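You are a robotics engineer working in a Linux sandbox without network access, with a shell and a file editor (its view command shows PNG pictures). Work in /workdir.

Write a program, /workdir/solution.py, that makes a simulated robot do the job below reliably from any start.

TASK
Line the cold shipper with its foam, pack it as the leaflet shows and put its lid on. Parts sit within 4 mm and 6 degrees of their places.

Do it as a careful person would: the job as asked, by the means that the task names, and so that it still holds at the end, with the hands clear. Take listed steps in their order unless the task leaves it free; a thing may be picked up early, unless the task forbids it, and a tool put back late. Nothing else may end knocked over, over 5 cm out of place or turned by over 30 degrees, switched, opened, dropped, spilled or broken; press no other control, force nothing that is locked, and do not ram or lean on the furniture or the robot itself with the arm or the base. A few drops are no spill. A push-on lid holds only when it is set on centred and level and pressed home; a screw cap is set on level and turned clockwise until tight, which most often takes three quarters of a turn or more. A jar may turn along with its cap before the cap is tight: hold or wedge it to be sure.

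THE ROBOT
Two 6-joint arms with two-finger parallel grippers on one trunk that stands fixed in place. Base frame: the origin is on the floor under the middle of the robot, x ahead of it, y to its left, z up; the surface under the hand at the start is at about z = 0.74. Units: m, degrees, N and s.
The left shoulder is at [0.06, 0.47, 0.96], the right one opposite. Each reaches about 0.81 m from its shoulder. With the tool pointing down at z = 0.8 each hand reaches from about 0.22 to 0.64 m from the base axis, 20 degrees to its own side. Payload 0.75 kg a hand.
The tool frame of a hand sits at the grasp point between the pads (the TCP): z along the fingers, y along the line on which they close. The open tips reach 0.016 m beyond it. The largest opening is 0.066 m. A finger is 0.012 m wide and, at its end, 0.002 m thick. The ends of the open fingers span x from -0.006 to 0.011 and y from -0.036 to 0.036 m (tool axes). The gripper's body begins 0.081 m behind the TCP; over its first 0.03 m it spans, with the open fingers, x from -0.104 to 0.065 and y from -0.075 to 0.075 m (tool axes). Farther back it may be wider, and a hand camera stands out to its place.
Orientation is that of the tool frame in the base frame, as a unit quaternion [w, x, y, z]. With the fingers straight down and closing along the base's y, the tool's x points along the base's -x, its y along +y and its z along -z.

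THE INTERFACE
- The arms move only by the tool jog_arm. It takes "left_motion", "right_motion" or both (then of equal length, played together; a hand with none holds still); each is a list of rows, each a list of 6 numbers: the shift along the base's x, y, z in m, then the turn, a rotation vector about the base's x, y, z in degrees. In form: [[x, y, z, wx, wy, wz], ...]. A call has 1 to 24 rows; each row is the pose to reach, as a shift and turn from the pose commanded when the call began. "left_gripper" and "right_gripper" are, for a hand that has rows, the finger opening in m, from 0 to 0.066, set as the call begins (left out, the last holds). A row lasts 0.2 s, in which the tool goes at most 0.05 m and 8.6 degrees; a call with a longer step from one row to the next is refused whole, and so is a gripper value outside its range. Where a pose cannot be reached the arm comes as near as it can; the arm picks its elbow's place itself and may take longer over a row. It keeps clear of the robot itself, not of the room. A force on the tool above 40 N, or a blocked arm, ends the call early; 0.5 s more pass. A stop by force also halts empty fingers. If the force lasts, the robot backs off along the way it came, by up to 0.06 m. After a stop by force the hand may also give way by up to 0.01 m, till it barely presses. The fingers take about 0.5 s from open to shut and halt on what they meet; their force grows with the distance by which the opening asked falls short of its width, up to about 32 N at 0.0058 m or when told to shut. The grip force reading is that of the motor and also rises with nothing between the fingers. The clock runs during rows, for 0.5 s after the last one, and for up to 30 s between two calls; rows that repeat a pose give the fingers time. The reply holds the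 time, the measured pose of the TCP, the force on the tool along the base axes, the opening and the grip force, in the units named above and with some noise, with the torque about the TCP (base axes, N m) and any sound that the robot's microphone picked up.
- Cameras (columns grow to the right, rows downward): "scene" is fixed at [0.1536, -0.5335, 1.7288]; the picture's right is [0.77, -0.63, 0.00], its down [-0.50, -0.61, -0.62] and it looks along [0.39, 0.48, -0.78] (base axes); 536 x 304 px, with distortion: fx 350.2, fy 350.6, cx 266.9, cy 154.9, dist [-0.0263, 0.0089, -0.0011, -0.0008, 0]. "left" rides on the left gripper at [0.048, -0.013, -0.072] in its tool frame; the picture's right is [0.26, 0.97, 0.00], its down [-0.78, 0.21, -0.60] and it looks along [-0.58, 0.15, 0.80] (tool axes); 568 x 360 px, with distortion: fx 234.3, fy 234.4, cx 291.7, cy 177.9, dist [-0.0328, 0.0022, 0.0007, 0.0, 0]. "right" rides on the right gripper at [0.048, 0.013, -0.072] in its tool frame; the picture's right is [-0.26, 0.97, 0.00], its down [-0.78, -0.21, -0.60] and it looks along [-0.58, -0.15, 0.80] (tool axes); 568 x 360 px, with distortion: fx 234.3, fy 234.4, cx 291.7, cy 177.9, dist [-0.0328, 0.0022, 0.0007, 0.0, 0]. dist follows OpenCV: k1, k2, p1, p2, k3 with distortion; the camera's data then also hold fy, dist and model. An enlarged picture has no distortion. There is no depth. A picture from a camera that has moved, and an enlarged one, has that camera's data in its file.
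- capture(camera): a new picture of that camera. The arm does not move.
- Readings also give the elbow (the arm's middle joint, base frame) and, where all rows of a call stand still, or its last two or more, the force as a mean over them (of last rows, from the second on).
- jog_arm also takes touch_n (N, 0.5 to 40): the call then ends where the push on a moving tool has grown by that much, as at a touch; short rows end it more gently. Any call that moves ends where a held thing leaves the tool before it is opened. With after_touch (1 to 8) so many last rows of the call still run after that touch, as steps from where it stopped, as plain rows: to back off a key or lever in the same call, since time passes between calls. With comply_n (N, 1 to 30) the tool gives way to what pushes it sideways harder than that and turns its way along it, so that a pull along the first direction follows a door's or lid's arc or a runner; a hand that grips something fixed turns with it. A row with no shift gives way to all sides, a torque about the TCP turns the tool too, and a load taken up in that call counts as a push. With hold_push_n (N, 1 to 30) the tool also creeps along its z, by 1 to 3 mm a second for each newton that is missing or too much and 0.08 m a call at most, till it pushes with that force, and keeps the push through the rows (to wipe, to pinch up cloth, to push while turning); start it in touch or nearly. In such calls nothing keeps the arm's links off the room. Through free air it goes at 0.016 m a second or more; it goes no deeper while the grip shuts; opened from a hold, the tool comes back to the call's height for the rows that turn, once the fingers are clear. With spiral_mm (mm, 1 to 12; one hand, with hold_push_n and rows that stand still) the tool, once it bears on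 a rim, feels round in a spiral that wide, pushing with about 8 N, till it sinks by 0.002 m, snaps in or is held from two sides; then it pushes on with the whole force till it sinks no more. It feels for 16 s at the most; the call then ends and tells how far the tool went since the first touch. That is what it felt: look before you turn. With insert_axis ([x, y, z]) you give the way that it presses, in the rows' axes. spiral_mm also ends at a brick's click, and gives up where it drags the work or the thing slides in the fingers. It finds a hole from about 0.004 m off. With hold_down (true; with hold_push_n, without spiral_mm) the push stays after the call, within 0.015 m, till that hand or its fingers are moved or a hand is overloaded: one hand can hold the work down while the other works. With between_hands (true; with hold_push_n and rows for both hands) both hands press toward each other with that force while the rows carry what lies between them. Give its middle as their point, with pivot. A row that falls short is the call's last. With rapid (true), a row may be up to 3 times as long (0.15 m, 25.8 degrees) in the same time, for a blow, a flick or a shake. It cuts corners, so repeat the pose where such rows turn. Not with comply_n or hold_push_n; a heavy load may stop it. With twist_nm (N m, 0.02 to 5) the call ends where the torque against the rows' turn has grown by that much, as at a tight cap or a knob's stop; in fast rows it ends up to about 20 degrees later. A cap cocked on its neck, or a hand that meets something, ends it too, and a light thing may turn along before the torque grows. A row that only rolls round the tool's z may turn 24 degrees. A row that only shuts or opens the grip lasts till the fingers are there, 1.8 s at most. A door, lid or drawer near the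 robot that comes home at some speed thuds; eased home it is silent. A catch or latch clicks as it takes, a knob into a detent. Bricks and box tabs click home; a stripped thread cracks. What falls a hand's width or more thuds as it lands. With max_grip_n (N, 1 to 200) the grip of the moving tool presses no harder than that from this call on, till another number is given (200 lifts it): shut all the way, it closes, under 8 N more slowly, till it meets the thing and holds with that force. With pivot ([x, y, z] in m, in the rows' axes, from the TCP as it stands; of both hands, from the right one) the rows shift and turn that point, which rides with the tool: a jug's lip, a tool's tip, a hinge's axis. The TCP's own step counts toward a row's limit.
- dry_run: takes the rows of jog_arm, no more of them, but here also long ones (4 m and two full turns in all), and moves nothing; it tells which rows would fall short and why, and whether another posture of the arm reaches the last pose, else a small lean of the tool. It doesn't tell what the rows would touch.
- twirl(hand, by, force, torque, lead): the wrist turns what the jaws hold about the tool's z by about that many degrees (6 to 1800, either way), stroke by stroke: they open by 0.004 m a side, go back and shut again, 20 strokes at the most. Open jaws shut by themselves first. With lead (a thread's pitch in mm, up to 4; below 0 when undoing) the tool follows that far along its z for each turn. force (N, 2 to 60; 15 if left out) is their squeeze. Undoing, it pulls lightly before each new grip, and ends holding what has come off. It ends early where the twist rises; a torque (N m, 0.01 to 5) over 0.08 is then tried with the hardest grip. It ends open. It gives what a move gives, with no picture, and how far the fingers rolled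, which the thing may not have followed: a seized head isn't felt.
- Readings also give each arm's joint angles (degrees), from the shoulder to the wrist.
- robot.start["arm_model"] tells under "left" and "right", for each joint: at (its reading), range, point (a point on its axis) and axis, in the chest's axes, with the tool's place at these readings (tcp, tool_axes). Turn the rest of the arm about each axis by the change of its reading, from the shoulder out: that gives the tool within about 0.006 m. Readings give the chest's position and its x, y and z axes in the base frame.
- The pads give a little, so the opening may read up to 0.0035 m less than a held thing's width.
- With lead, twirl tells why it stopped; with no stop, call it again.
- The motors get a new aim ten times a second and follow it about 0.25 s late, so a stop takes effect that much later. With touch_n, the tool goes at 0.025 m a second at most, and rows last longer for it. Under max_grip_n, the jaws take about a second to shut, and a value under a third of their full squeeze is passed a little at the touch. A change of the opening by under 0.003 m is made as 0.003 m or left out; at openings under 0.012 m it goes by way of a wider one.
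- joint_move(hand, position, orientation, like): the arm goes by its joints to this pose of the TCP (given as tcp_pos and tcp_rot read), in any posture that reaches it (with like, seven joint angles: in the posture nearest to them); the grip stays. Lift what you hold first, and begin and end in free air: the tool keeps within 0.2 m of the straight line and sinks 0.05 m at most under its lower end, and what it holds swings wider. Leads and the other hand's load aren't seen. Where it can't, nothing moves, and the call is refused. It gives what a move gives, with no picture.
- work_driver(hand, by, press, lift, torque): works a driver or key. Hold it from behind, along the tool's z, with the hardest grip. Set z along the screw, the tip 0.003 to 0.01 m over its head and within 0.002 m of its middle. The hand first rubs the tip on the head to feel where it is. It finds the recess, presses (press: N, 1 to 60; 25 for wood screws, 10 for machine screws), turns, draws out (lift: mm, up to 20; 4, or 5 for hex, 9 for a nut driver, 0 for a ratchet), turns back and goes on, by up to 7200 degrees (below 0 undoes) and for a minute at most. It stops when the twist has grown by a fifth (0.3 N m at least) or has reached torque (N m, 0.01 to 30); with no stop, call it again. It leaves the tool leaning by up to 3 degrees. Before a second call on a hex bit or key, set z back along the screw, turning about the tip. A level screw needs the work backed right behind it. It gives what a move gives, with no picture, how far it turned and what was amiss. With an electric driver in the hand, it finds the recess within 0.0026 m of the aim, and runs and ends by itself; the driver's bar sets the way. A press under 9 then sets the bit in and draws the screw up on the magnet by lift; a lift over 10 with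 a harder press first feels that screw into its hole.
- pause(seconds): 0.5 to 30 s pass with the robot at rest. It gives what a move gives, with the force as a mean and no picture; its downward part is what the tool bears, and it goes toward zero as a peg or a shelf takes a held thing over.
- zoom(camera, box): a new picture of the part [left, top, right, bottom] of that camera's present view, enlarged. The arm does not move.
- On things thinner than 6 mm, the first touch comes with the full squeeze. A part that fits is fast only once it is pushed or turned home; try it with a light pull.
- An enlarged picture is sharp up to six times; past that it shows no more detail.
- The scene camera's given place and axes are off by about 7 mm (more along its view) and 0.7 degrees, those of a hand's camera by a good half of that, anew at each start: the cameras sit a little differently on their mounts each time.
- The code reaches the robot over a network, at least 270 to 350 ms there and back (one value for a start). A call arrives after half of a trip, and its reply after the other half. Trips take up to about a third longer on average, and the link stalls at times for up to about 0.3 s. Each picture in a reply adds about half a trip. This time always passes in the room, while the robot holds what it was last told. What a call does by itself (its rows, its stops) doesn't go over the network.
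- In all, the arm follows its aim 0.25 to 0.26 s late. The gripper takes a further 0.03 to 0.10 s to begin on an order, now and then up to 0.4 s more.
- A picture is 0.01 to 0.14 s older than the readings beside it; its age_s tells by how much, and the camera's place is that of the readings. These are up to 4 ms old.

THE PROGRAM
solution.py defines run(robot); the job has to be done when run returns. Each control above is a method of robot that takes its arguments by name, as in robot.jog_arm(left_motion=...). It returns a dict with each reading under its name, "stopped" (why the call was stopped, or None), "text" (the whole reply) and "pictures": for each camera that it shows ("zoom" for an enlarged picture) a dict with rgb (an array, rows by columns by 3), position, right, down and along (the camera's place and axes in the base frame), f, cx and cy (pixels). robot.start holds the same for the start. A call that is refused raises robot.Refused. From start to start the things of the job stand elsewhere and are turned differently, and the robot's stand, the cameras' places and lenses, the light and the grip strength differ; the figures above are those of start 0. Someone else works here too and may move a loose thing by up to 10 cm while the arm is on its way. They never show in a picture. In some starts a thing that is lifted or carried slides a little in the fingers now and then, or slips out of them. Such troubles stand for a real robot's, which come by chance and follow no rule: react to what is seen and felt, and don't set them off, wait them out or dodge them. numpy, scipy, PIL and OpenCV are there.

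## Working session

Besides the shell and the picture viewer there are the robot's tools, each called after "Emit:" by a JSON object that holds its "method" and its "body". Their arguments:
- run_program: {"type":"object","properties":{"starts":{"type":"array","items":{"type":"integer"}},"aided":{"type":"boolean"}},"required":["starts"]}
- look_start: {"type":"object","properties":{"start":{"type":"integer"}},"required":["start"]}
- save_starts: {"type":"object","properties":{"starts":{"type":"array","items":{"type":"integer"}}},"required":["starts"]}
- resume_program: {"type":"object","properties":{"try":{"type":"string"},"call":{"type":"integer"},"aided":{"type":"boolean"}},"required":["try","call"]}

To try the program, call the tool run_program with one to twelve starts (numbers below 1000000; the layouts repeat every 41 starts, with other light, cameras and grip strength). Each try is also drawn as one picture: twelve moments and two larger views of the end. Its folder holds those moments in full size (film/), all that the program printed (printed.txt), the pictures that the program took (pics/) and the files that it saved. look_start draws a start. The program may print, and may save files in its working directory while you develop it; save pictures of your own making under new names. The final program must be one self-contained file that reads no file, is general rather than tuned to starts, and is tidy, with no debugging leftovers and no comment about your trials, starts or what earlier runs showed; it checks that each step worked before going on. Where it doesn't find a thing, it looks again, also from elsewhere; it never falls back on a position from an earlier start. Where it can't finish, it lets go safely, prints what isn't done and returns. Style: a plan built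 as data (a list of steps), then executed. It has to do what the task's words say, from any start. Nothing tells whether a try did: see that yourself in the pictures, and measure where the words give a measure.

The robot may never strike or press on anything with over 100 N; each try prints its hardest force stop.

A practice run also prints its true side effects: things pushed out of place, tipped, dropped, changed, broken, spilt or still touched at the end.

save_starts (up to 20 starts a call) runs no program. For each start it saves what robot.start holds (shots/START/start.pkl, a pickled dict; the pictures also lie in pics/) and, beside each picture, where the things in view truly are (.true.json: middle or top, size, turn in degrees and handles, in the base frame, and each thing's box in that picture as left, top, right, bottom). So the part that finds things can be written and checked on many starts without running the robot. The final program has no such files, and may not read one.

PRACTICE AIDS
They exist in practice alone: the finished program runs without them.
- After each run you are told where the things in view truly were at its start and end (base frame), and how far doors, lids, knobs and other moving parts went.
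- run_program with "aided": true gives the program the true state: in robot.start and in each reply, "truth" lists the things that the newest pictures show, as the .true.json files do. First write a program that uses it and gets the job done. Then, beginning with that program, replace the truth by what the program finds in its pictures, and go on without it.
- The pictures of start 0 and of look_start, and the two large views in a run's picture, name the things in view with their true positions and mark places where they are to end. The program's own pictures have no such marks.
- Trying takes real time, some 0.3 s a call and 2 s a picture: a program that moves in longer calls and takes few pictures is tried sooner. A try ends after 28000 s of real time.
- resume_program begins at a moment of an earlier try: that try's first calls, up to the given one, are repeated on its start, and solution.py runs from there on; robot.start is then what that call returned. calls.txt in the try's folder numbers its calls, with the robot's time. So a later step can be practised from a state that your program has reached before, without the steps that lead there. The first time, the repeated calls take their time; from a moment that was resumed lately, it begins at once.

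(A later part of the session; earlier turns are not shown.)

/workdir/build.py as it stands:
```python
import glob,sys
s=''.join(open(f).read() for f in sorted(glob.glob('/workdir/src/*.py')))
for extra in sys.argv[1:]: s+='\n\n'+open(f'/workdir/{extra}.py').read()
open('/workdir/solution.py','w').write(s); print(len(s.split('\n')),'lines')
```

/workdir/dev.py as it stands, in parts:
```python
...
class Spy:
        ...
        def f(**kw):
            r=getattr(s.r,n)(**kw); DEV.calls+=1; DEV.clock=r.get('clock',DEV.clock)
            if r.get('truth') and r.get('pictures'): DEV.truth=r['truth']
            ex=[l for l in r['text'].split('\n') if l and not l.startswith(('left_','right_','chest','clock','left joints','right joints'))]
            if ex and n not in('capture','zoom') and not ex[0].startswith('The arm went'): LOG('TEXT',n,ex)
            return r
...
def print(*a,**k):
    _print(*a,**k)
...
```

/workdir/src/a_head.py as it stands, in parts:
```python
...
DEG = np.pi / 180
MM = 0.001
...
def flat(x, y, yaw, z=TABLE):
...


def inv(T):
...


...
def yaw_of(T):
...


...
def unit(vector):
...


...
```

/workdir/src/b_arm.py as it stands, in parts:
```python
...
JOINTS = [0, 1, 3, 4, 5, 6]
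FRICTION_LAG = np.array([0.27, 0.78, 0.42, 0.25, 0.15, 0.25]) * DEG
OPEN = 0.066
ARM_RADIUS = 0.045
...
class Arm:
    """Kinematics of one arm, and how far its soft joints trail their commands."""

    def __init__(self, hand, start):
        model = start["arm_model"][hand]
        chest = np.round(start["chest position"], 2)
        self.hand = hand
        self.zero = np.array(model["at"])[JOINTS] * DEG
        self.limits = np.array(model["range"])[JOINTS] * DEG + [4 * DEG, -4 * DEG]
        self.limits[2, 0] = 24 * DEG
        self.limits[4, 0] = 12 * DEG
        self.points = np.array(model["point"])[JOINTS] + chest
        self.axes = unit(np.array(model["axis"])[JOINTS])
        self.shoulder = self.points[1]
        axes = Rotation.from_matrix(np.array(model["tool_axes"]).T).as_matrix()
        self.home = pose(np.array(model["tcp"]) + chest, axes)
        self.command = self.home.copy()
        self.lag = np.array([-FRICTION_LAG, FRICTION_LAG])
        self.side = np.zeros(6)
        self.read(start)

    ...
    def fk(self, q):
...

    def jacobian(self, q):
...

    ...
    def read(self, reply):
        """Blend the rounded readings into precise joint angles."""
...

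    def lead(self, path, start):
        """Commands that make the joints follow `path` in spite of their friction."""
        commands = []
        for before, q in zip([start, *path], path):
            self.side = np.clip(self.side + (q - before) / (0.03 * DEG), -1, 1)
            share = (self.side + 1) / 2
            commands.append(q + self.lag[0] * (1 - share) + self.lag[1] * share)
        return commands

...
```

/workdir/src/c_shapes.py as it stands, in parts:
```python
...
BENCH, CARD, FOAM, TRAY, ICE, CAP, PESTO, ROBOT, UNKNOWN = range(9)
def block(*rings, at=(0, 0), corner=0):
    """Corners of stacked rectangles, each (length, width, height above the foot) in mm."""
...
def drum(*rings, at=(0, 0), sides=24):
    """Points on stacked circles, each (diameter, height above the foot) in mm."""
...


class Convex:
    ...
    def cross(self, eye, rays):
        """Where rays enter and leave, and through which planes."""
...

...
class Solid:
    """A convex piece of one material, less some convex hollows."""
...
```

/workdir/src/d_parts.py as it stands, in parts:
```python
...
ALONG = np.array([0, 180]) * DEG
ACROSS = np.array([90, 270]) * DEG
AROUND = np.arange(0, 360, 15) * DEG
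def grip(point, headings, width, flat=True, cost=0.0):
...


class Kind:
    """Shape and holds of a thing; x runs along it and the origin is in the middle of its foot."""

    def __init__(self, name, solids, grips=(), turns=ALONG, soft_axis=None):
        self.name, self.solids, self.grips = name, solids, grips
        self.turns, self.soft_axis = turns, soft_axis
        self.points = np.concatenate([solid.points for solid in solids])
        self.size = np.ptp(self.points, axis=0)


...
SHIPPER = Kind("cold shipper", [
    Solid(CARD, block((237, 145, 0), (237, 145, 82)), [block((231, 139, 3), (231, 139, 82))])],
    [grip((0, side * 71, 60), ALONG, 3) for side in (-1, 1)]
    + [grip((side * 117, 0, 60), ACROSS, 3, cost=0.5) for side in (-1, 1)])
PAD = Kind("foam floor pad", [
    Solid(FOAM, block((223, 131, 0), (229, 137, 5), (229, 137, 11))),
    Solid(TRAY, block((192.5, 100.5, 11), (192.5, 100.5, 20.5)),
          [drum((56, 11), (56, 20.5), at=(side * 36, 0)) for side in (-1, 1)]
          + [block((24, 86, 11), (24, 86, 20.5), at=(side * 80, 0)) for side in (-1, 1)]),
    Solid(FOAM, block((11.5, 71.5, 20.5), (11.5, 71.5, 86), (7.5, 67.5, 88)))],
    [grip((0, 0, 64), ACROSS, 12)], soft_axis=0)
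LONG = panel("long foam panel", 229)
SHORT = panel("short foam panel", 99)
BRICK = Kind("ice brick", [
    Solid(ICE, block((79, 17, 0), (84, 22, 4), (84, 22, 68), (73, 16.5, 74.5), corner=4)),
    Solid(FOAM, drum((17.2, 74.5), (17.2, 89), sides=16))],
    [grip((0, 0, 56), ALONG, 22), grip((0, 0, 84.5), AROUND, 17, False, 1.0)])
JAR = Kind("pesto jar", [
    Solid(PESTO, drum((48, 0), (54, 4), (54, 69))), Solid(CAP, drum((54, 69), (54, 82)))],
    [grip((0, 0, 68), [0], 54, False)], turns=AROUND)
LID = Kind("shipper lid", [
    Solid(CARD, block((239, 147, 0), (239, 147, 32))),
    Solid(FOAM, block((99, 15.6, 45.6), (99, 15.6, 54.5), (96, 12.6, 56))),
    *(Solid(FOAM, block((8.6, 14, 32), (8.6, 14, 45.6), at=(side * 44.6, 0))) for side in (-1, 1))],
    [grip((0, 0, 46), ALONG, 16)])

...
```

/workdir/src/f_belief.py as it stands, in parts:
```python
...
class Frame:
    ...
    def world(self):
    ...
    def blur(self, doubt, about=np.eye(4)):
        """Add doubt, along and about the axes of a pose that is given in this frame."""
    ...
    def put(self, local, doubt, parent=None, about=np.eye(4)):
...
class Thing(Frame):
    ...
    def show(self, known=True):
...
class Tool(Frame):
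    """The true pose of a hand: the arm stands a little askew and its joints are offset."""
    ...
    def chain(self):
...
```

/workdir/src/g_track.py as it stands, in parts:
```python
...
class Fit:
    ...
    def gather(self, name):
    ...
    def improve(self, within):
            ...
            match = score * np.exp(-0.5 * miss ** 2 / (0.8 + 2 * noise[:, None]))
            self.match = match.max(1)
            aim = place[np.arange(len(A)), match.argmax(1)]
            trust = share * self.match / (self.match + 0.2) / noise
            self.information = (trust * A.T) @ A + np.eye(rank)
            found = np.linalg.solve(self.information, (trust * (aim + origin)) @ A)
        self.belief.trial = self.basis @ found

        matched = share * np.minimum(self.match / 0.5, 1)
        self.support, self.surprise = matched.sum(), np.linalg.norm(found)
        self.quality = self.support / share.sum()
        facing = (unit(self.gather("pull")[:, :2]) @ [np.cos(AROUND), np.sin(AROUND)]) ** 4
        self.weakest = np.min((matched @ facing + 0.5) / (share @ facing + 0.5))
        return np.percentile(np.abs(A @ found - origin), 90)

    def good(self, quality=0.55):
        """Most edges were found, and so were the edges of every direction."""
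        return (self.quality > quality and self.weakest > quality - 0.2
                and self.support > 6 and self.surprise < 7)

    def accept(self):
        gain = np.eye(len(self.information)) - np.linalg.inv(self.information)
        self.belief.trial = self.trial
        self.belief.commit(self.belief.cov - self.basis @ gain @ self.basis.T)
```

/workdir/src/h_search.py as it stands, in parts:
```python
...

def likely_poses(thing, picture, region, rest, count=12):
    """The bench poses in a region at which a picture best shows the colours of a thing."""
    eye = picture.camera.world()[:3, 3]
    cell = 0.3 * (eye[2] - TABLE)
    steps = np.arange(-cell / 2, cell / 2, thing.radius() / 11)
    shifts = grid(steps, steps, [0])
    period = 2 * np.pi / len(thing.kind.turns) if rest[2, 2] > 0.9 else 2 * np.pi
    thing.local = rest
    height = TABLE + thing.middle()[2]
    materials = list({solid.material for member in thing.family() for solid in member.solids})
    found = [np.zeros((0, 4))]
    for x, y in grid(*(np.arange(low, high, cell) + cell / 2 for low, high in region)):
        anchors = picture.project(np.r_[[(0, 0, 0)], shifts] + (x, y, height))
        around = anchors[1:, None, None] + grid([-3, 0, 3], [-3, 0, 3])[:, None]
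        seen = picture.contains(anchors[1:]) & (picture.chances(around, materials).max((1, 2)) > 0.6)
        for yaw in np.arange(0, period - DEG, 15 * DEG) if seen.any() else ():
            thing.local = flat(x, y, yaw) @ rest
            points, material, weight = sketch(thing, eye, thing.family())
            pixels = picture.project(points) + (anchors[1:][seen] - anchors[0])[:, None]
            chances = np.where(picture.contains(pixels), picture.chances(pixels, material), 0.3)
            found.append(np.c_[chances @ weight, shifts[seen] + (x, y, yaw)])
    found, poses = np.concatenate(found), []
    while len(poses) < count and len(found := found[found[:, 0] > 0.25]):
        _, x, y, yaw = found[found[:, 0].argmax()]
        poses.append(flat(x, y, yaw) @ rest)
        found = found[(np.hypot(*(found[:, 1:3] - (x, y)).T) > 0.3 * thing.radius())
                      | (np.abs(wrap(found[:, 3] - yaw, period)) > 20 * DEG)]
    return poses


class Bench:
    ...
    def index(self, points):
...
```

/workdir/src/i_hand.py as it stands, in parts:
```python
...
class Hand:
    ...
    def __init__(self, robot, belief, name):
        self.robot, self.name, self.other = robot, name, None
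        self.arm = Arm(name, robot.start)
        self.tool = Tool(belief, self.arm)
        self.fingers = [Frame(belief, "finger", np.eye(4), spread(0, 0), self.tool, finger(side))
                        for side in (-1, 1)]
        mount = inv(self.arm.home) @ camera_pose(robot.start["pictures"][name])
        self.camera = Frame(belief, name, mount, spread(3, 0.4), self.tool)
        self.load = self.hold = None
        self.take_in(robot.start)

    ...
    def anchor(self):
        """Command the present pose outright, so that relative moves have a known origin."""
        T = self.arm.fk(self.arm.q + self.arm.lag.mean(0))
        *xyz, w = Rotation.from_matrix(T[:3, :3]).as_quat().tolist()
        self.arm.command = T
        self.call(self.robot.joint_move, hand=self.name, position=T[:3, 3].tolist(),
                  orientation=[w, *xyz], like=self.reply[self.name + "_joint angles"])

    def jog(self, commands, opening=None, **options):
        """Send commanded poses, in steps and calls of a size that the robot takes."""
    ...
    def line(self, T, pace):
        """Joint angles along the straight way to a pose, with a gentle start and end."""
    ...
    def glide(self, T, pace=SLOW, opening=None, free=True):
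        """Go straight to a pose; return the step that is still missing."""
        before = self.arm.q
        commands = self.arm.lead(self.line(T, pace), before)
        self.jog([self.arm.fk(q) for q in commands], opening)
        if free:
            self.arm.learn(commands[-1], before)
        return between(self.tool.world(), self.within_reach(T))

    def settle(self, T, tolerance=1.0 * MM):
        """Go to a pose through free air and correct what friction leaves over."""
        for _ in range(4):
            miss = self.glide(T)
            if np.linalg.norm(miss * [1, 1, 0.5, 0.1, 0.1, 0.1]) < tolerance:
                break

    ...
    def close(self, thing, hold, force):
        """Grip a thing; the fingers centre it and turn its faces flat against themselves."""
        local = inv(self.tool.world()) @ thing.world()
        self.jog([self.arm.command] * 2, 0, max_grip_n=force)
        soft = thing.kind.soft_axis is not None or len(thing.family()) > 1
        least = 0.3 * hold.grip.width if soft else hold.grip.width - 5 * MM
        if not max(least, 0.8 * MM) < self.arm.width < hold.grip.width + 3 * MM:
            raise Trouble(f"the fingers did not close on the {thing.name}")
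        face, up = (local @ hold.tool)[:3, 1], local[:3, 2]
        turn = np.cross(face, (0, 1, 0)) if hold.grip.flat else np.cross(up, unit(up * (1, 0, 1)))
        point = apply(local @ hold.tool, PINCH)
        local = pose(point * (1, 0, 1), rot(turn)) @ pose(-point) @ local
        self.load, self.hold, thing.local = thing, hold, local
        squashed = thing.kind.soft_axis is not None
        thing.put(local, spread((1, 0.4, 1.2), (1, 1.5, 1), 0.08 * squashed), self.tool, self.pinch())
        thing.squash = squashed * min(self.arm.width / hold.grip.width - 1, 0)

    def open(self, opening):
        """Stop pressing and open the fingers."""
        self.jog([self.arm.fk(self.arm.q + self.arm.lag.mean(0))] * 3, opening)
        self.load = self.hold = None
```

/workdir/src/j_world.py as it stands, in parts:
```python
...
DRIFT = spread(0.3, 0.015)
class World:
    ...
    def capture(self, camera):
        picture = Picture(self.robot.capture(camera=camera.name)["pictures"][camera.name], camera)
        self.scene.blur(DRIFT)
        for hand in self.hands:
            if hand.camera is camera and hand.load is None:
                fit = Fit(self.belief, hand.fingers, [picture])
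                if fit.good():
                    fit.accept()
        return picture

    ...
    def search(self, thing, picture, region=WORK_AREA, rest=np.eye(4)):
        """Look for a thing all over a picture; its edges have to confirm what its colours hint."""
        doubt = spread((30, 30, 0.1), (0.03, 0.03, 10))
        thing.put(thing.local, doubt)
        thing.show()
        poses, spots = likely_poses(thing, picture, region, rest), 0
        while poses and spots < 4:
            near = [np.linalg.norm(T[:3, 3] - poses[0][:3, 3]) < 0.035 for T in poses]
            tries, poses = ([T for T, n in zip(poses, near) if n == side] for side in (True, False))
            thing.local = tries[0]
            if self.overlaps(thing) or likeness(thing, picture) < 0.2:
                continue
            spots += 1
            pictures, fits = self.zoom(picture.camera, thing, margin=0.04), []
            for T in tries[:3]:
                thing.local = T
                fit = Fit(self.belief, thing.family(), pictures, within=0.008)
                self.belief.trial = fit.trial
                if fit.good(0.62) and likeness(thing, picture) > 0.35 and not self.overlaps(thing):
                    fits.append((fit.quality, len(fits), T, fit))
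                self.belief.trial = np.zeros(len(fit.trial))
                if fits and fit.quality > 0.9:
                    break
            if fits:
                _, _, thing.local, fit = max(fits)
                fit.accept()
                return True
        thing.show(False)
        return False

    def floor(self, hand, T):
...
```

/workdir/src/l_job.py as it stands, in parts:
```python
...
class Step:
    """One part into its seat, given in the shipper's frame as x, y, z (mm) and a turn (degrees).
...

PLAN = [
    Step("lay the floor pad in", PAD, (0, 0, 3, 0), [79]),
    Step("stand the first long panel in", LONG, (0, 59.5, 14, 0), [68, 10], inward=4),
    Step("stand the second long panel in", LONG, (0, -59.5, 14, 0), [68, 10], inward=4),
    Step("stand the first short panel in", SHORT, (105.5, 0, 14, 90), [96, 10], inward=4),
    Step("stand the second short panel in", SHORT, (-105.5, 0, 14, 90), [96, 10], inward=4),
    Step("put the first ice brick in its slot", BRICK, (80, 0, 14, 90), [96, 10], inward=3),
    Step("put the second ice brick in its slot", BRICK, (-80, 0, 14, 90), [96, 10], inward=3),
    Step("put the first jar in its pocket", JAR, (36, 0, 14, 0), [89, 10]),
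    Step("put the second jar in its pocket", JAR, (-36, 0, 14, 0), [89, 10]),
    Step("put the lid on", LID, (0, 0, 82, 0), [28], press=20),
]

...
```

View /workdir/m.png

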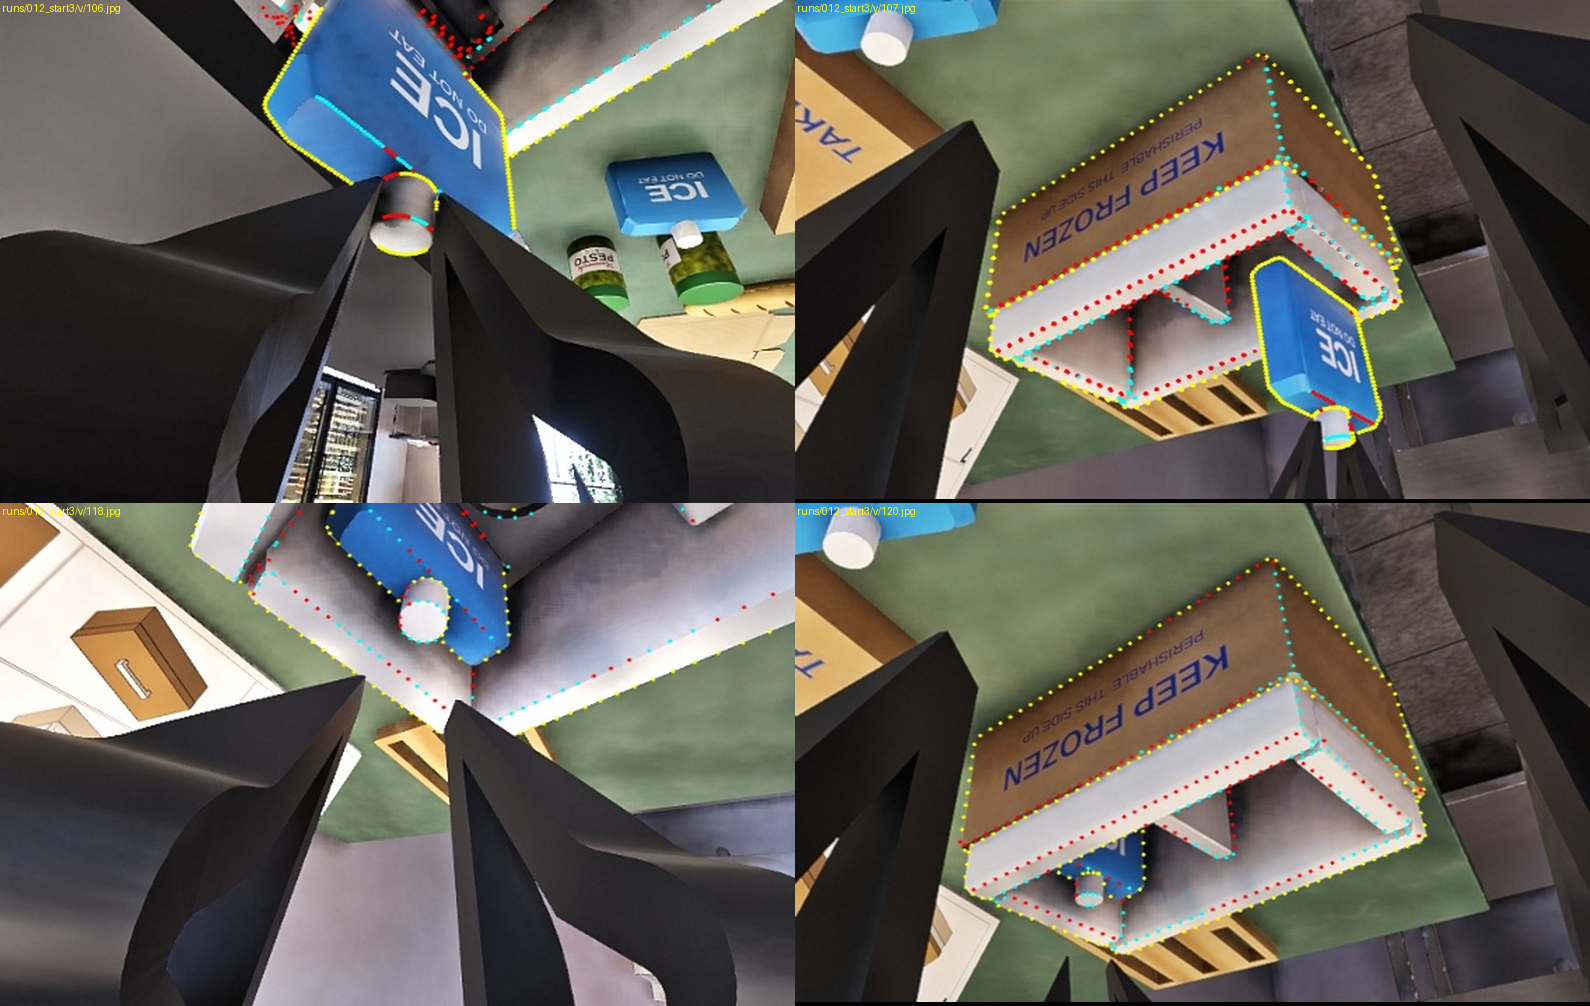

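```bash
cd /workdir && cat > ed.py <<'E'
def sub(f,*pairs):
    p='/workdir/'+(f if f.endswith('.py') else 'src/'+f+'.py'); s=open(p).read()
    for a,b in zip(pairs[::2],pairs[1::2]):
        if isinstance(a,tuple):
            assert s.count(a[0])==1,(f,a[0],s.count(a[0])); i=s.index(a[0]); j=s.index(a[1],i) if a[1] else len(s); s=s[:i]+b+s[j:]
        else:
            assert s.count(a)==1,(f,a,s.count(a)); s=s.replace(a,b)
    open(p,'w').write(s)
E
cat > e1.py <<'E'
from ed import sub
sub('b_arm',
'FRICTION_LAG = np.array([0.27, 0.78, 0.42, 0.25, 0.15, 0.25]) * DEG\n','',
'"""Kinematics of one arm, and how far its soft joints trail their commands."""','"""Kinematics and readings of one arm."""',
'''        self.lag = np.array([-FRICTION_LAG, FRICTION_LAG])
        self.side = np.zeros(6)
''','',
('    def lead(self, path, start):',None),'''
class Lag:
    """How far an arm's soft joints trail their commands, by sag, friction and a load's weight."""

    SAG = np.array([0, -1.22, -0.55, 0, -0.03, 0])
    FRICTION = np.array([0.29, 0.85, 0.43, 0.15, 0.09, 0.38])
    DOUBT = np.array([0.04, 0.15, 0.15, 0.05, 0.08, 0.05])
    STIFFNESS = np.array([44, 80, 100, 10, 30, 9])  # N m a radian
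    SCATTER = np.r_[np.array([0.6, 0.6, 1.0]) * MM, np.full(3, 0.16 * DEG)]

    def __init__(self, arm):
        self.arm, self.rest, self.side = arm, arm.q, np.zeros(6)
        self.weights = np.r_[self.SAG * DEG, self.FRICTION * DEG, 0]
        self.cov = np.diag(np.r_[self.DOUBT * DEG, self.DOUBT * DEG, 0] ** 2)

    def terms(self, q, side):
        T, points, axes = self.arm.chain(q)
        scale = np.array([1, np.hypot(*(points[4] - points[1])[:2]) / 0.5, 1, 1, 1, 1])
        lever = np.cross(axes, T[:3, 3] - points)[:, 2]
        return np.c_[np.diag(scale), np.diag(scale * side), lever / self.STIFFNESS]

    def carry(self, weight):
        self.weights[-1] = weight
        self.cov[-1] = self.cov[:, -1] = 0
        self.cov[-1, -1] = (0.5 * weight) ** 2

    def neutral(self):
        """The command that leaves the arm where it is without pushing on anything."""
        self.rest, self.side = self.arm.q, np.zeros(6)
        return self.arm.fk(self.lead(self.rest))

    def lead(self, q):
        """The command that takes the joints on to q."""
        self.side = np.clip(self.side + (q - self.rest) / (0.03 * DEG), -1, 1)
        self.rest = q
        return q + self.terms(q, self.side) @ self.weights

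    def learn(self, command, way):
        """Refine the weights from where a move through free air has ended."""
        terms, J = self.terms(self.arm.q, self.side), self.arm.jacobian(self.arm.q)[1]
        self.cov[:6, :6] += np.diag(self.DOUBT * DEG) ** 2 * min(0.05 + way, 0.6)
        H, miss = J @ terms, J @ (command - self.arm.q - terms @ self.weights)
        trust = np.linalg.inv(H @ self.cov @ H.T + np.diag(self.SCATTER ** 2))
        gain = self.cov @ H.T @ trust / max(1, miss @ trust @ miss / 25)
        self.weights = self.weights + gain @ miss
        self.cov = self.cov - gain @ H @ self.cov
        self.rest = command - terms @ self.weights
''')
sub('i_hand',
'''        self.tool = Tool(belief, self.arm)
''','''        self.lag, self.tool = Lag(self.arm), Tool(belief, self.arm)
''',
'''        T = self.arm.fk(self.arm.q + self.arm.lag.mean(0))
        *xyz''','''        T = self.lag.neutral()
        *xyz''',
'commands = self.arm.lead(self.line(T, pace), before)','commands = [self.lag.lead(q) for q in self.line(T, pace)]',
'''            self.arm.learn(commands[-1], before)
''','''            self.lag.learn(commands[-1], np.linalg.norm(self.arm.q - before))
''',
'''        squashed = thing.kind.soft_axis is not None
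''','''        self.bear(thing.kind.weight)
        squashed = thing.kind.soft_axis is not None
''',
'''        self.jog([self.arm.fk(self.arm.q + self.arm.lag.mean(0))] * 3, opening)
        self.load = self.hold = None
''','''        self.bear(0)
        self.load = self.hold = None
        self.jog([self.lag.neutral()] * 3, opening)

    def bear(self, weight):
        """A change of load bends the arm a little."""
        self.tool.blur(Tool.WOBBLE * min(abs(weight - self.lag.weights[-1]), 1.5))
        self.lag.carry(weight)
''',
'def settle(self, T, tolerance=1.0 * MM):','def settle(self, T, tolerance=1.2 * MM):')
sub('d_parts',
'''turns=ALONG, soft_axis=None):''','''turns=ALONG, soft_axis=None, weight=0.1):''',
'''        self.turns, self.soft_axis = turns, soft_axis
''','''        self.turns, self.soft_axis, self.weight = turns, soft_axis, weight
''',
'(231, 139, 3)','(231, 139, 4)',
('PAD = Kind','LONG = '),'''PAD = Kind("foam floor pad", [
    Solid(FOAM, block((223, 131, 0), (229, 137, 5), (229, 137, 12))),
    Solid(TRAY, block((192.5, 100.5, 12), (192.5, 100.5, 21)),
          [drum((56, 12), (56, 21), at=(side * 36, 0)) for side in (-1, 1)]
          + [block((24, 86, 12), (24, 86, 21), at=(side * 80, 0)) for side in (-1, 1)]),
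    Solid(FOAM, block((11.5, 71.5, 21), (11.5, 71.5, 86), (7.5, 67.5, 88)))],
    [grip((0, 0, 64), ACROSS, 12)], soft_axis=0)
''',
'17, False, 1.0)])','17, False, 1.0)], weight=1.0)',
'turns=AROUND)','turns=AROUND, weight=1.8)',
'[grip((0, 0, 46), ALONG, 16)])','[grip((0, 0, 46), ALONG, 16)], weight=0.5)')
sub('g_track',
('        matched = share * np','        return np.percentile(np.abs(A'),'''        share = share * np.where(self.gather("bold"), 1, 0.3)
        matched = share * np.minimum(self.match / 0.5, 1)
        self.support, self.surprise = matched.sum(), np.linalg.norm(found)
        self.quality = self.support / share.sum() - 0.03 * max(self.surprise - 5, 0)
        facing = (unit(self.gather("pull")[:, :2]) @ [np.cos(AROUND), np.sin(AROUND)]) ** 4
        self.weakest = np.min((matched @ facing + 0.5) / (share @ facing + 0.5))
''',
('        return (self.quality > quality and','\n    def accept'),'''        return self.quality > quality and self.weakest > quality - 0.2 and self.support > 6
''')
sub('j_world',
'''        thing.put(thing.local, doubt)
        thing.show()
        poses, spots = likely_poses(thing, picture, region, rest), 0
''','''        yaw = yaw_of(thing.world())
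        thing.put(flat(0, 0, yaw), doubt)
        thing.show()
        poses, spots = likely_poses(thing, picture, region, rest, yaw), 0
''',
'''        thing.show(False)
        return False
''','''        thing.local = flat(0, 0, yaw)
        thing.show(False)
        return False
''',
'''        self.scene.blur(DRIFT)
        for hand in self.hands:
''','''        self.scene.blur(DRIFT)
        for hand in self.hands:
            hand.tool.blur(DRIFT / 2)
''')
sub('h_search','region, rest, count=12','region, rest, heading, count=12',
'for yaw in np.arange(0, period - DEG, 15 * DEG) if','for yaw in heading + np.arange(-period / 2, period / 2 - DEG, 15 * DEG) if')
sub('l_job',('PLAN = [',']\n\n\n# ---'),'''PLAN = [
    Step("lay the floor pad in", PAD, (0, 0, 4, 0), [78]),
    Step("stand the first long panel in", LONG, (0, 59.5, 16, 0), [66, 10], inward=4),
    Step("stand the second long panel in", LONG, (0, -59.5, 16, 0), [66, 10], inward=4),
    Step("stand the first short panel in", SHORT, (105.5, 0, 16, 90), [96, 10], inward=4),
    Step("stand the second short panel in", SHORT, (-105.5, 0, 16, 90), [96, 10], inward=4),
    Step("put the first ice brick in its slot", BRICK, (80, 0, 16, 90), [96, 10], inward=3),
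    Step("put the second ice brick in its slot", BRICK, (-80, 0, 16, 90), [96, 10], inward=3),
    Step("put the first jar in its pocket", JAR, (36, 0, 16, 0), [96, 10]),
    Step("put the second jar in its pocket", JAR, (-36, 0, 16, 0), [96, 10]),
    Step("put the lid on", LID, (0, 0, 82, 0), [30], press=20),
''')
E
python3 e1.py && python3 build.py dev && cat shots/3/pics/*scene*.true.json | python3 -c "
import json,sys
for t in json.load(sys.stdin): print({k:v for k,v in t.items() if k!='box'})" | cut -c1-220
```

```text
1826 linesTraceback (most recent call last):
  File "<string>", line 3, in <module>
    for t in json.load(sys.stdin): print({k:v for k,v in t.items() if k!='box'})
                                                         ^^^^^^^
AttributeError: 'str' object has no attribute 'items'
```

Emit:
{"method": "run_program", "body": {"starts": [3,9,2,6], "aided": true}}

```text
start 3: the program ran to its end; ended at 819 s after 525 calls; force stops 2, the hardest at 40 N; side effects: none; picture: runs/014_start3/film.png
truly, at the start (base frame, m): cold shipper middle [0.411, 0.14, 0.781], turned 164.0 degrees; foam floor pad middle [0.332, 0.392, 0.784], turned -88.0 degrees; long foam panel middle [0.59, 0.38, 0.788], turned -90.0 degrees; short foam panel middle [0.48, 0.444, 0.788], turned -90.0 degrees; ice brick middle [0.348, -0.061, 0.784], turned -97.0 degrees; frozen pesto jar middle [0.407, -0.272, 0.781], turned -75.0 degrees; long foam panel middle [0.535, 0.38, 0.788], turned -90.0 degrees; short foam panel middle [0.48, 0.316, 0.788], turned -90.0 degrees; ice brick middle [0.385, -0.15, 0.784], turned -108.0 degrees; frozen pesto jar middle [0.309, -0.264, 0.781], turned 174.0 degrees; shipper lid middle [0.545, -0.145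, 0.768], turned -89.0 degrees
truly, at the end (base frame, m): cold shipper middle [0.445, 0.112, 0.781], turned 161.0 degrees; shipper lid middle [0.446, 0.107, 0.852], turned -19.0 degrees; cold shipper leaflet middle [0.741, 0.067, 0.873], turned -92.0 degrees; frozen sausage stromboli middle [0.475, -0.458, 0.756], turned -87.0 degrees
truly, parts that move: brown pizza box lid flap turns from 90 (shut) to 0 (open) degrees: 0 at the start, 0 to 0 on the way, 0 at the end; brown pizza box left lid wing turns from 90 (shut) to 0 (open) degrees: 0 at the start, 0 to 0 on the way, 0 at the end; brown pizza box lid turns from 90 (shut) to 0 (open) degrees: -0 at the start, -0 to -0 on the way, -0 at the end; brown pizza box back wall turns from 90 (shut) to 0 (open) degrees: -0 at the start, -0 to -0 on the way, -0 at the end; brown pizza box left side turns from 90 (shut) to 0 (open) degrees: 0 at the start, 0 to 0 on the way, 0 at the end; brown pizza box left back ear turns from 90 (shut) to 0 (open) degrees: 0 at the start, 0 to 0 on the way, 0 at the end; brown pizza box right lid wing turns from 90 (shut) to 0 (open) degrees: 0 at the start, 0 to 0 on the way, 0 at the end
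lay the floor pad in (np.float64(0.000759599990475887), np.float64(0.005279312385144145))
stand the first long panel in (np.float64(0.0006790961336747012), np.float64(0.007207583978226988))
stand the second long panel in (np.float64(0.0014342239343412978), np.float64(0.01994055992783818))
stand the first short panel in (np.float64(0.001871425959299998), np.float64(0.02647837744312041))
stand the second short panel in (np.float64(0.0010435196137913803), np.float64(0.012671190537827929))
put the first ice brick in its slot (np.float64(0.0009951268411764493), np.float64(0.009647708985098319))
put the second ice brick in its slot (np.float64(0.0015004123589342647), np.float64(0.005504360876377864))
put the first jar in its pocket (np.float64(0.001989802681606956), np.float64(0.013217032783978948))
put the second jar in its pocket (np.float64(0.002430528757889583), np.float64(0.008486424367249027))
the left hand was stopped: stopped in row 9 (left hand): the force on the tool passed its limit at 40 N (the readings are from after the stop); the commanded pose is now the measured one
the left hand was stopped: stopped in row 11 (left hand): the force on the tool passed its limit at 40 N (the readings are from after the stop); the commanded pose is now the measured one
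put the lid on (np.float64(0.01670840542882874), np.float64(0.015489159826187445))
calls 525 pics 210 clock 818 real 669 cpu 58

start 9: the program ran to its end; ended at 679 s after 481 calls; force stops 0; side effects: ship lid is still touched; picture: runs/014_start9/film.png
truly, at the start (base frame, m): cold shipper middle [0.433, 0.05, 0.781], turned 3.0 degrees; foam floor pad middle [0.352, 0.295, 0.784], turned -87.0 degrees; long foam panel middle [0.59, 0.28, 0.788], turned -90.0 degrees; short foam panel middle [0.48, 0.344, 0.788], turned -90.0 degrees; ice brick middle [0.354, -0.142, 0.784], turned -62.0 degrees; frozen pesto jar middle [0.502, -0.107, 0.781], turned -92.0 degrees; long foam panel middle [0.535, 0.28, 0.788], turned -90.0 degrees; short foam panel middle [0.48, 0.216, 0.788], turned -90.0 degrees; ice brick middle [0.477, -0.189, 0.784], turned -117.0 degrees; frozen pesto jar middle [0.291, -0.343, 0.781], turned 85.0 degrees; shipper lid middle [0.508, -0.364, 0.768], turned 172.0 degrees; cold shipper leaflet middle [0.789, 0.031, 0.873], turned -93.0 degrees
truly, at the end (base frame, m): cold shipper middle [0.348, 0.01, 0.781], turned 2.0 degrees; foam floor pad middle [0.349, 0.011, 0.788], turned -178.0 degrees; long foam panel middle [0.352, -0.05, 0.804], turned 2.0 degrees; short foam panel middle [0.244, 0.004, 0.804], turned -88.0 degrees; ice brick middle [0.428, 0.013, 0.8], turned -177.0 degrees; frozen pesto jar middle [0.385, 0.012, 0.797], turned -141.0 degrees; long foam panel middle [0.347, 0.069, 0.804], turned 2.0 degrees; short foam panel middle [0.454, 0.013, 0.804], turned -88.0 degrees; ice brick middle [0.27, 0.008, 0.8], turned 2.0 degrees; frozen pesto jar middle [0.313, 0.01, 0.797], turned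 63.0 degrees; shipper lid middle [0.349, 0.012, 0.896], turned -178.0 degrees; cold shipper leaflet middle [0.789, 0.031, 0.873], turned -93.0 degrees
truly, parts that move: brown pizza box lid flap turns from 90 (shut) to 0 (open) degrees: 0 at the start, 0 to 0 on the way, 0 at the end; brown pizza box left lid wing turns from 90 (shut) to 0 (open) degrees: 0 at the start, 0 to 0 on the way, 0 at the end; brown pizza box lid turns from 90 (shut) to 0 (open) degrees: -0 at the start, -0 to -0 on the way, -0 at the end; brown pizza box left back ear turns from 90 (shut) to 0 (open) degrees: 0 at the start, 0 to 0 on the way, 0 at the end; brown pizza box right lid wing turns from 90 (shut) to 0 (open) degrees: 0 at the start, 0 to 0 on the way, 0 at the end
lay the floor pad in (np.float64(0.0008482817441138339), np.float64(0.0028699948678953015))
stand the first long panel in (np.float64(0.0007114068179977533), np.float64(0.0028191460267714503))
stand the second long panel in (np.float64(0.002141433203268647), np.float64(0.016975301472241987))
stand the first short panel in (np.float64(0.0016598993048519647), np.float64(0.0035386718507788213))
cannot see the short foam panel in the hand
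stand the second short panel in (np.float64(0.0019930236428832475), np.float64(0.010715549016900963))
the ice brick caught on an edge
the ice brick caught on an edge
put the first ice brick in its slot (np.float64(0.0011594122370786827), np.float64(0.011833938448477731))
put the second ice brick in its slot (np.float64(0.0015468797171183538), np.float64(0.010658617122378176))
put the first jar in its pocket (np.float64(0.0015507636584838563), np.float64(0.017609800652038397))
put the second jar in its pocket (np.float64(0.001394068346609723), np.float64(0.007315973973741477))
put the lid on (np.float64(0.014539761395128675), np.float64(0.0519876485446959))
calls 481 pics 218 clock 674 real 584 cpu 59

start 2: the program ran to its end; ended at 691 s after 460 calls; force stops 0; side effects: ship lid is still touched; picture: runs/014_start2/film.png
truly, at the start (base frame, m): cold shipper middle [0.485, 0.077, 0.781], turned -43.0 degrees; foam floor pad middle [0.343, 0.394, 0.784], turned -103.0 degrees; long foam panel middle [0.59, 0.38, 0.788], turned -90.0 degrees; short foam panel middle [0.48, 0.444, 0.788], turned -90.0 degrees; ice brick middle [0.385, -0.101, 0.784], turned -85.0 degrees; frozen pesto jar middle [0.404, -0.242, 0.781], turned -71.0 degrees; long foam panel middle [0.535, 0.38, 0.788], turned -90.0 degrees; short foam panel middle [0.48, 0.316, 0.788], turned -90.0 degrees; ice brick middle [0.332, -0.154, 0.784], turned -92.0 degrees; frozen pesto jar middle [0.35, -0.357, 0.781], turned 98.0 degrees; shipper lid middle [0.548, -0.221, 0.768], turned -100.0 degrees
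truly, at the end (base frame, m): cold shipper middle [0.318, 0.056, 0.781], turned -88.0 degrees; foam floor pad middle [0.319, 0.057, 0.788], turned -88.0 degrees; long foam panel middle [0.259, 0.055, 0.804], turned -88.0 degrees; short foam panel middle [0.316, 0.162, 0.804], turned 2.0 degrees; ice brick middle [0.321, -0.022, 0.8], turned -88.0 degrees; frozen pesto jar middle [0.32, 0.022, 0.797], turned 36.0 degrees; long foam panel middle [0.378, 0.058, 0.804], turned -88.0 degrees; short foam panel middle [0.321, -0.049, 0.804], turned 2.0 degrees; ice brick middle [0.315, 0.137, 0.8], turned -88.0 degrees; frozen pesto jar middle [0.317, 0.092, 0.797], turned 81.0 degrees; shipper lid middle [0.001, -0.002, 0.901], turned -88.0 degrees
truly, parts that move: brown pizza box lid flap turns from 90 (shut) to 0 (open) degrees: 0 at the start, 0 to 0 on the way, 0 at the end; brown pizza box left lid wing turns from 90 (shut) to 0 (open) degrees: 0 at the start, 0 to 0 on the way, 0 at the end; brown pizza box lid turns from 90 (shut) to 0 (open) degrees: -0 at the start, -0 to -0 on the way, -0 at the end; brown pizza box left back ear turns from 90 (shut) to 0 (open) degrees: 0 at the start, 0 to 0 on the way, 0 at the end; brown pizza box back wall turns from 90 (shut) to 0 (open) degrees: -0 at the start, -0 to -0 on the way, -0 at the end; brown pizza box right lid wing turns from 90 (shut) to 0 (open) degrees: 0 at the start, 0 to 0 on the way, 0 at the end
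lay the floor pad in (np.float64(0.0006550017659627976), np.float64(0.005269599375551805))
stand the first long panel in (np.float64(0.0011631374867861126), np.float64(0.0051766075809187165))
cannot see the long foam panel in the hand
cannot see the long foam panel in the hand
stand the second long panel in (np.float64(0.0017503285450212874), np.float64(0.009941448677173368))
cannot see the short foam panel in the hand
cannot see the short foam panel in the hand
cannot see the short foam panel in the hand
cannot see the short foam panel in the hand
stand the first short panel in (np.float64(0.0009658296473458866), np.float64(0.0062375208668108174))
cannot see the short foam panel in the hand
cannot see the short foam panel in the hand
stand the second short panel in (np.float64(0.0017824861492750986), np.float64(0.0168800459295119))
put the first ice brick in its slot (np.float64(0.001456110495378682), np.float64(0.008920729205553514))
put the second ice brick in its slot (np.float64(0.001344805298873464), np.float64(0.008075408443602638))
put the first jar in its pocket (np.float64(0.001815985888621748), np.float64(0.007372689076294076))
put the second jar in its pocket (np.float64(0.0017687358542091919), np.float64(0.010032499671717555))
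the cold shipper is not where it was
  File "solution.py", line 1225, in track   File "solution.py", line 823, in __init__   File "solution.py", line 693, in __init__   File "solution.py", line 745, in sample ValueError: need at least one array to concatenate 
calls 460 pics 222 clock 690 real 571 cpu 69

start 6: the program ran to its end; ended at 720 s after 455 calls; force stops 0; side effects: none; picture: runs/014_start6/film.png
truly, at the start (base frame, m): cold shipper middle [0.474, 0.114, 0.781], turned 146.0 degrees; foam floor pad middle [0.356, 0.392, 0.784], turned -82.0 degrees; long foam panel middle [0.59, 0.38, 0.788], turned -90.0 degrees; short foam panel middle [0.48, 0.444, 0.788], turned -90.0 degrees; ice brick middle [0.311, -0.099, 0.784], turned -99.0 degrees; frozen pesto jar middle [0.551, -0.069, 0.781], turned 167.0 degrees; long foam panel middle [0.535, 0.38, 0.788], turned -90.0 degrees; short foam panel middle [0.48, 0.316, 0.788], turned -90.0 degrees; ice brick middle [0.45, -0.134, 0.784], turned -102.0 degrees; frozen pesto jar middle [0.392, -0.341, 0.781], turned 101.0 degrees; shipper lid middle [0.623, -0.302, 0.768], turned -166.0 degrees
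truly, at the end (base frame, m): cold shipper middle [0.313, 0.066, 0.781], turned 88.0 degrees; long foam panel middle [0.255, 0.069, 0.804], turned -92.0 degrees; short foam panel middle [0.317, 0.172, 0.804], turned -2.0 degrees; long foam panel middle [0.373, 0.065, 0.804], turned -92.0 degrees; shipper lid middle [0.317, 0.069, 0.852], turned -92.0 degrees
truly, parts that move: brown pizza box lid flap turns from 90 (shut) to 0 (open) degrees: 0 at the start, 0 to 0 on the way, 0 at the end; brown pizza box left lid wing turns from 90 (shut) to 0 (open) degrees: 0 at the start, 0 to 0 on the way, 0 at the end; brown pizza box lid turns from 90 (shut) to 0 (open) degrees: -0 at the start, -0 to -0 on the way, -0 at the end; brown pizza box back wall turns from 90 (shut) to 0 (open) degrees: -0 at the start, -0 to -0 on the way, -0 at the end; brown pizza box right lid wing turns from 90 (shut) to 0 (open) degrees: 0 at the start, 0 to 0 on the way, 0 at the end
the cold shipper has been moved
lay the floor pad in (np.float64(0.000603680926299129), np.float64(0.008356001075541745))
stand the first long panel in (np.float64(0.0013844595110719202), np.float64(0.005989532912644377))
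stand the second long panel in (np.float64(0.000817055418890207), np.float64(0.010546624739163126))
cannot see the short foam panel in the hand
cannot see the short foam panel in the hand
stand the first short panel in (np.float64(0.001169326133562671), np.float64(0.018187365660750306))
stand the second short panel in (np.float64(0.0010619595147889436), np.float64(0.01075529915345943))
put the first ice brick in its slot (np.float64(0.0009276632341279657), np.float64(0.004883744462255631))
put the second ice brick in its slot (np.float64(0.0010927123253281449), np.float64(0.016465944405370206))
put the first jar in its pocket (np.float64(0.0012218470278027023), np.float64(0.00558683332285931))
put the second jar in its pocket (np.float64(0.0013909374350610506), np.float64(0.010823096590457089))
put the lid on (np.float64(0.008316074493965498), np.float64(0.02279741083884124))
calls 455 pics 194 clock 718 real 563 cpu 51
```

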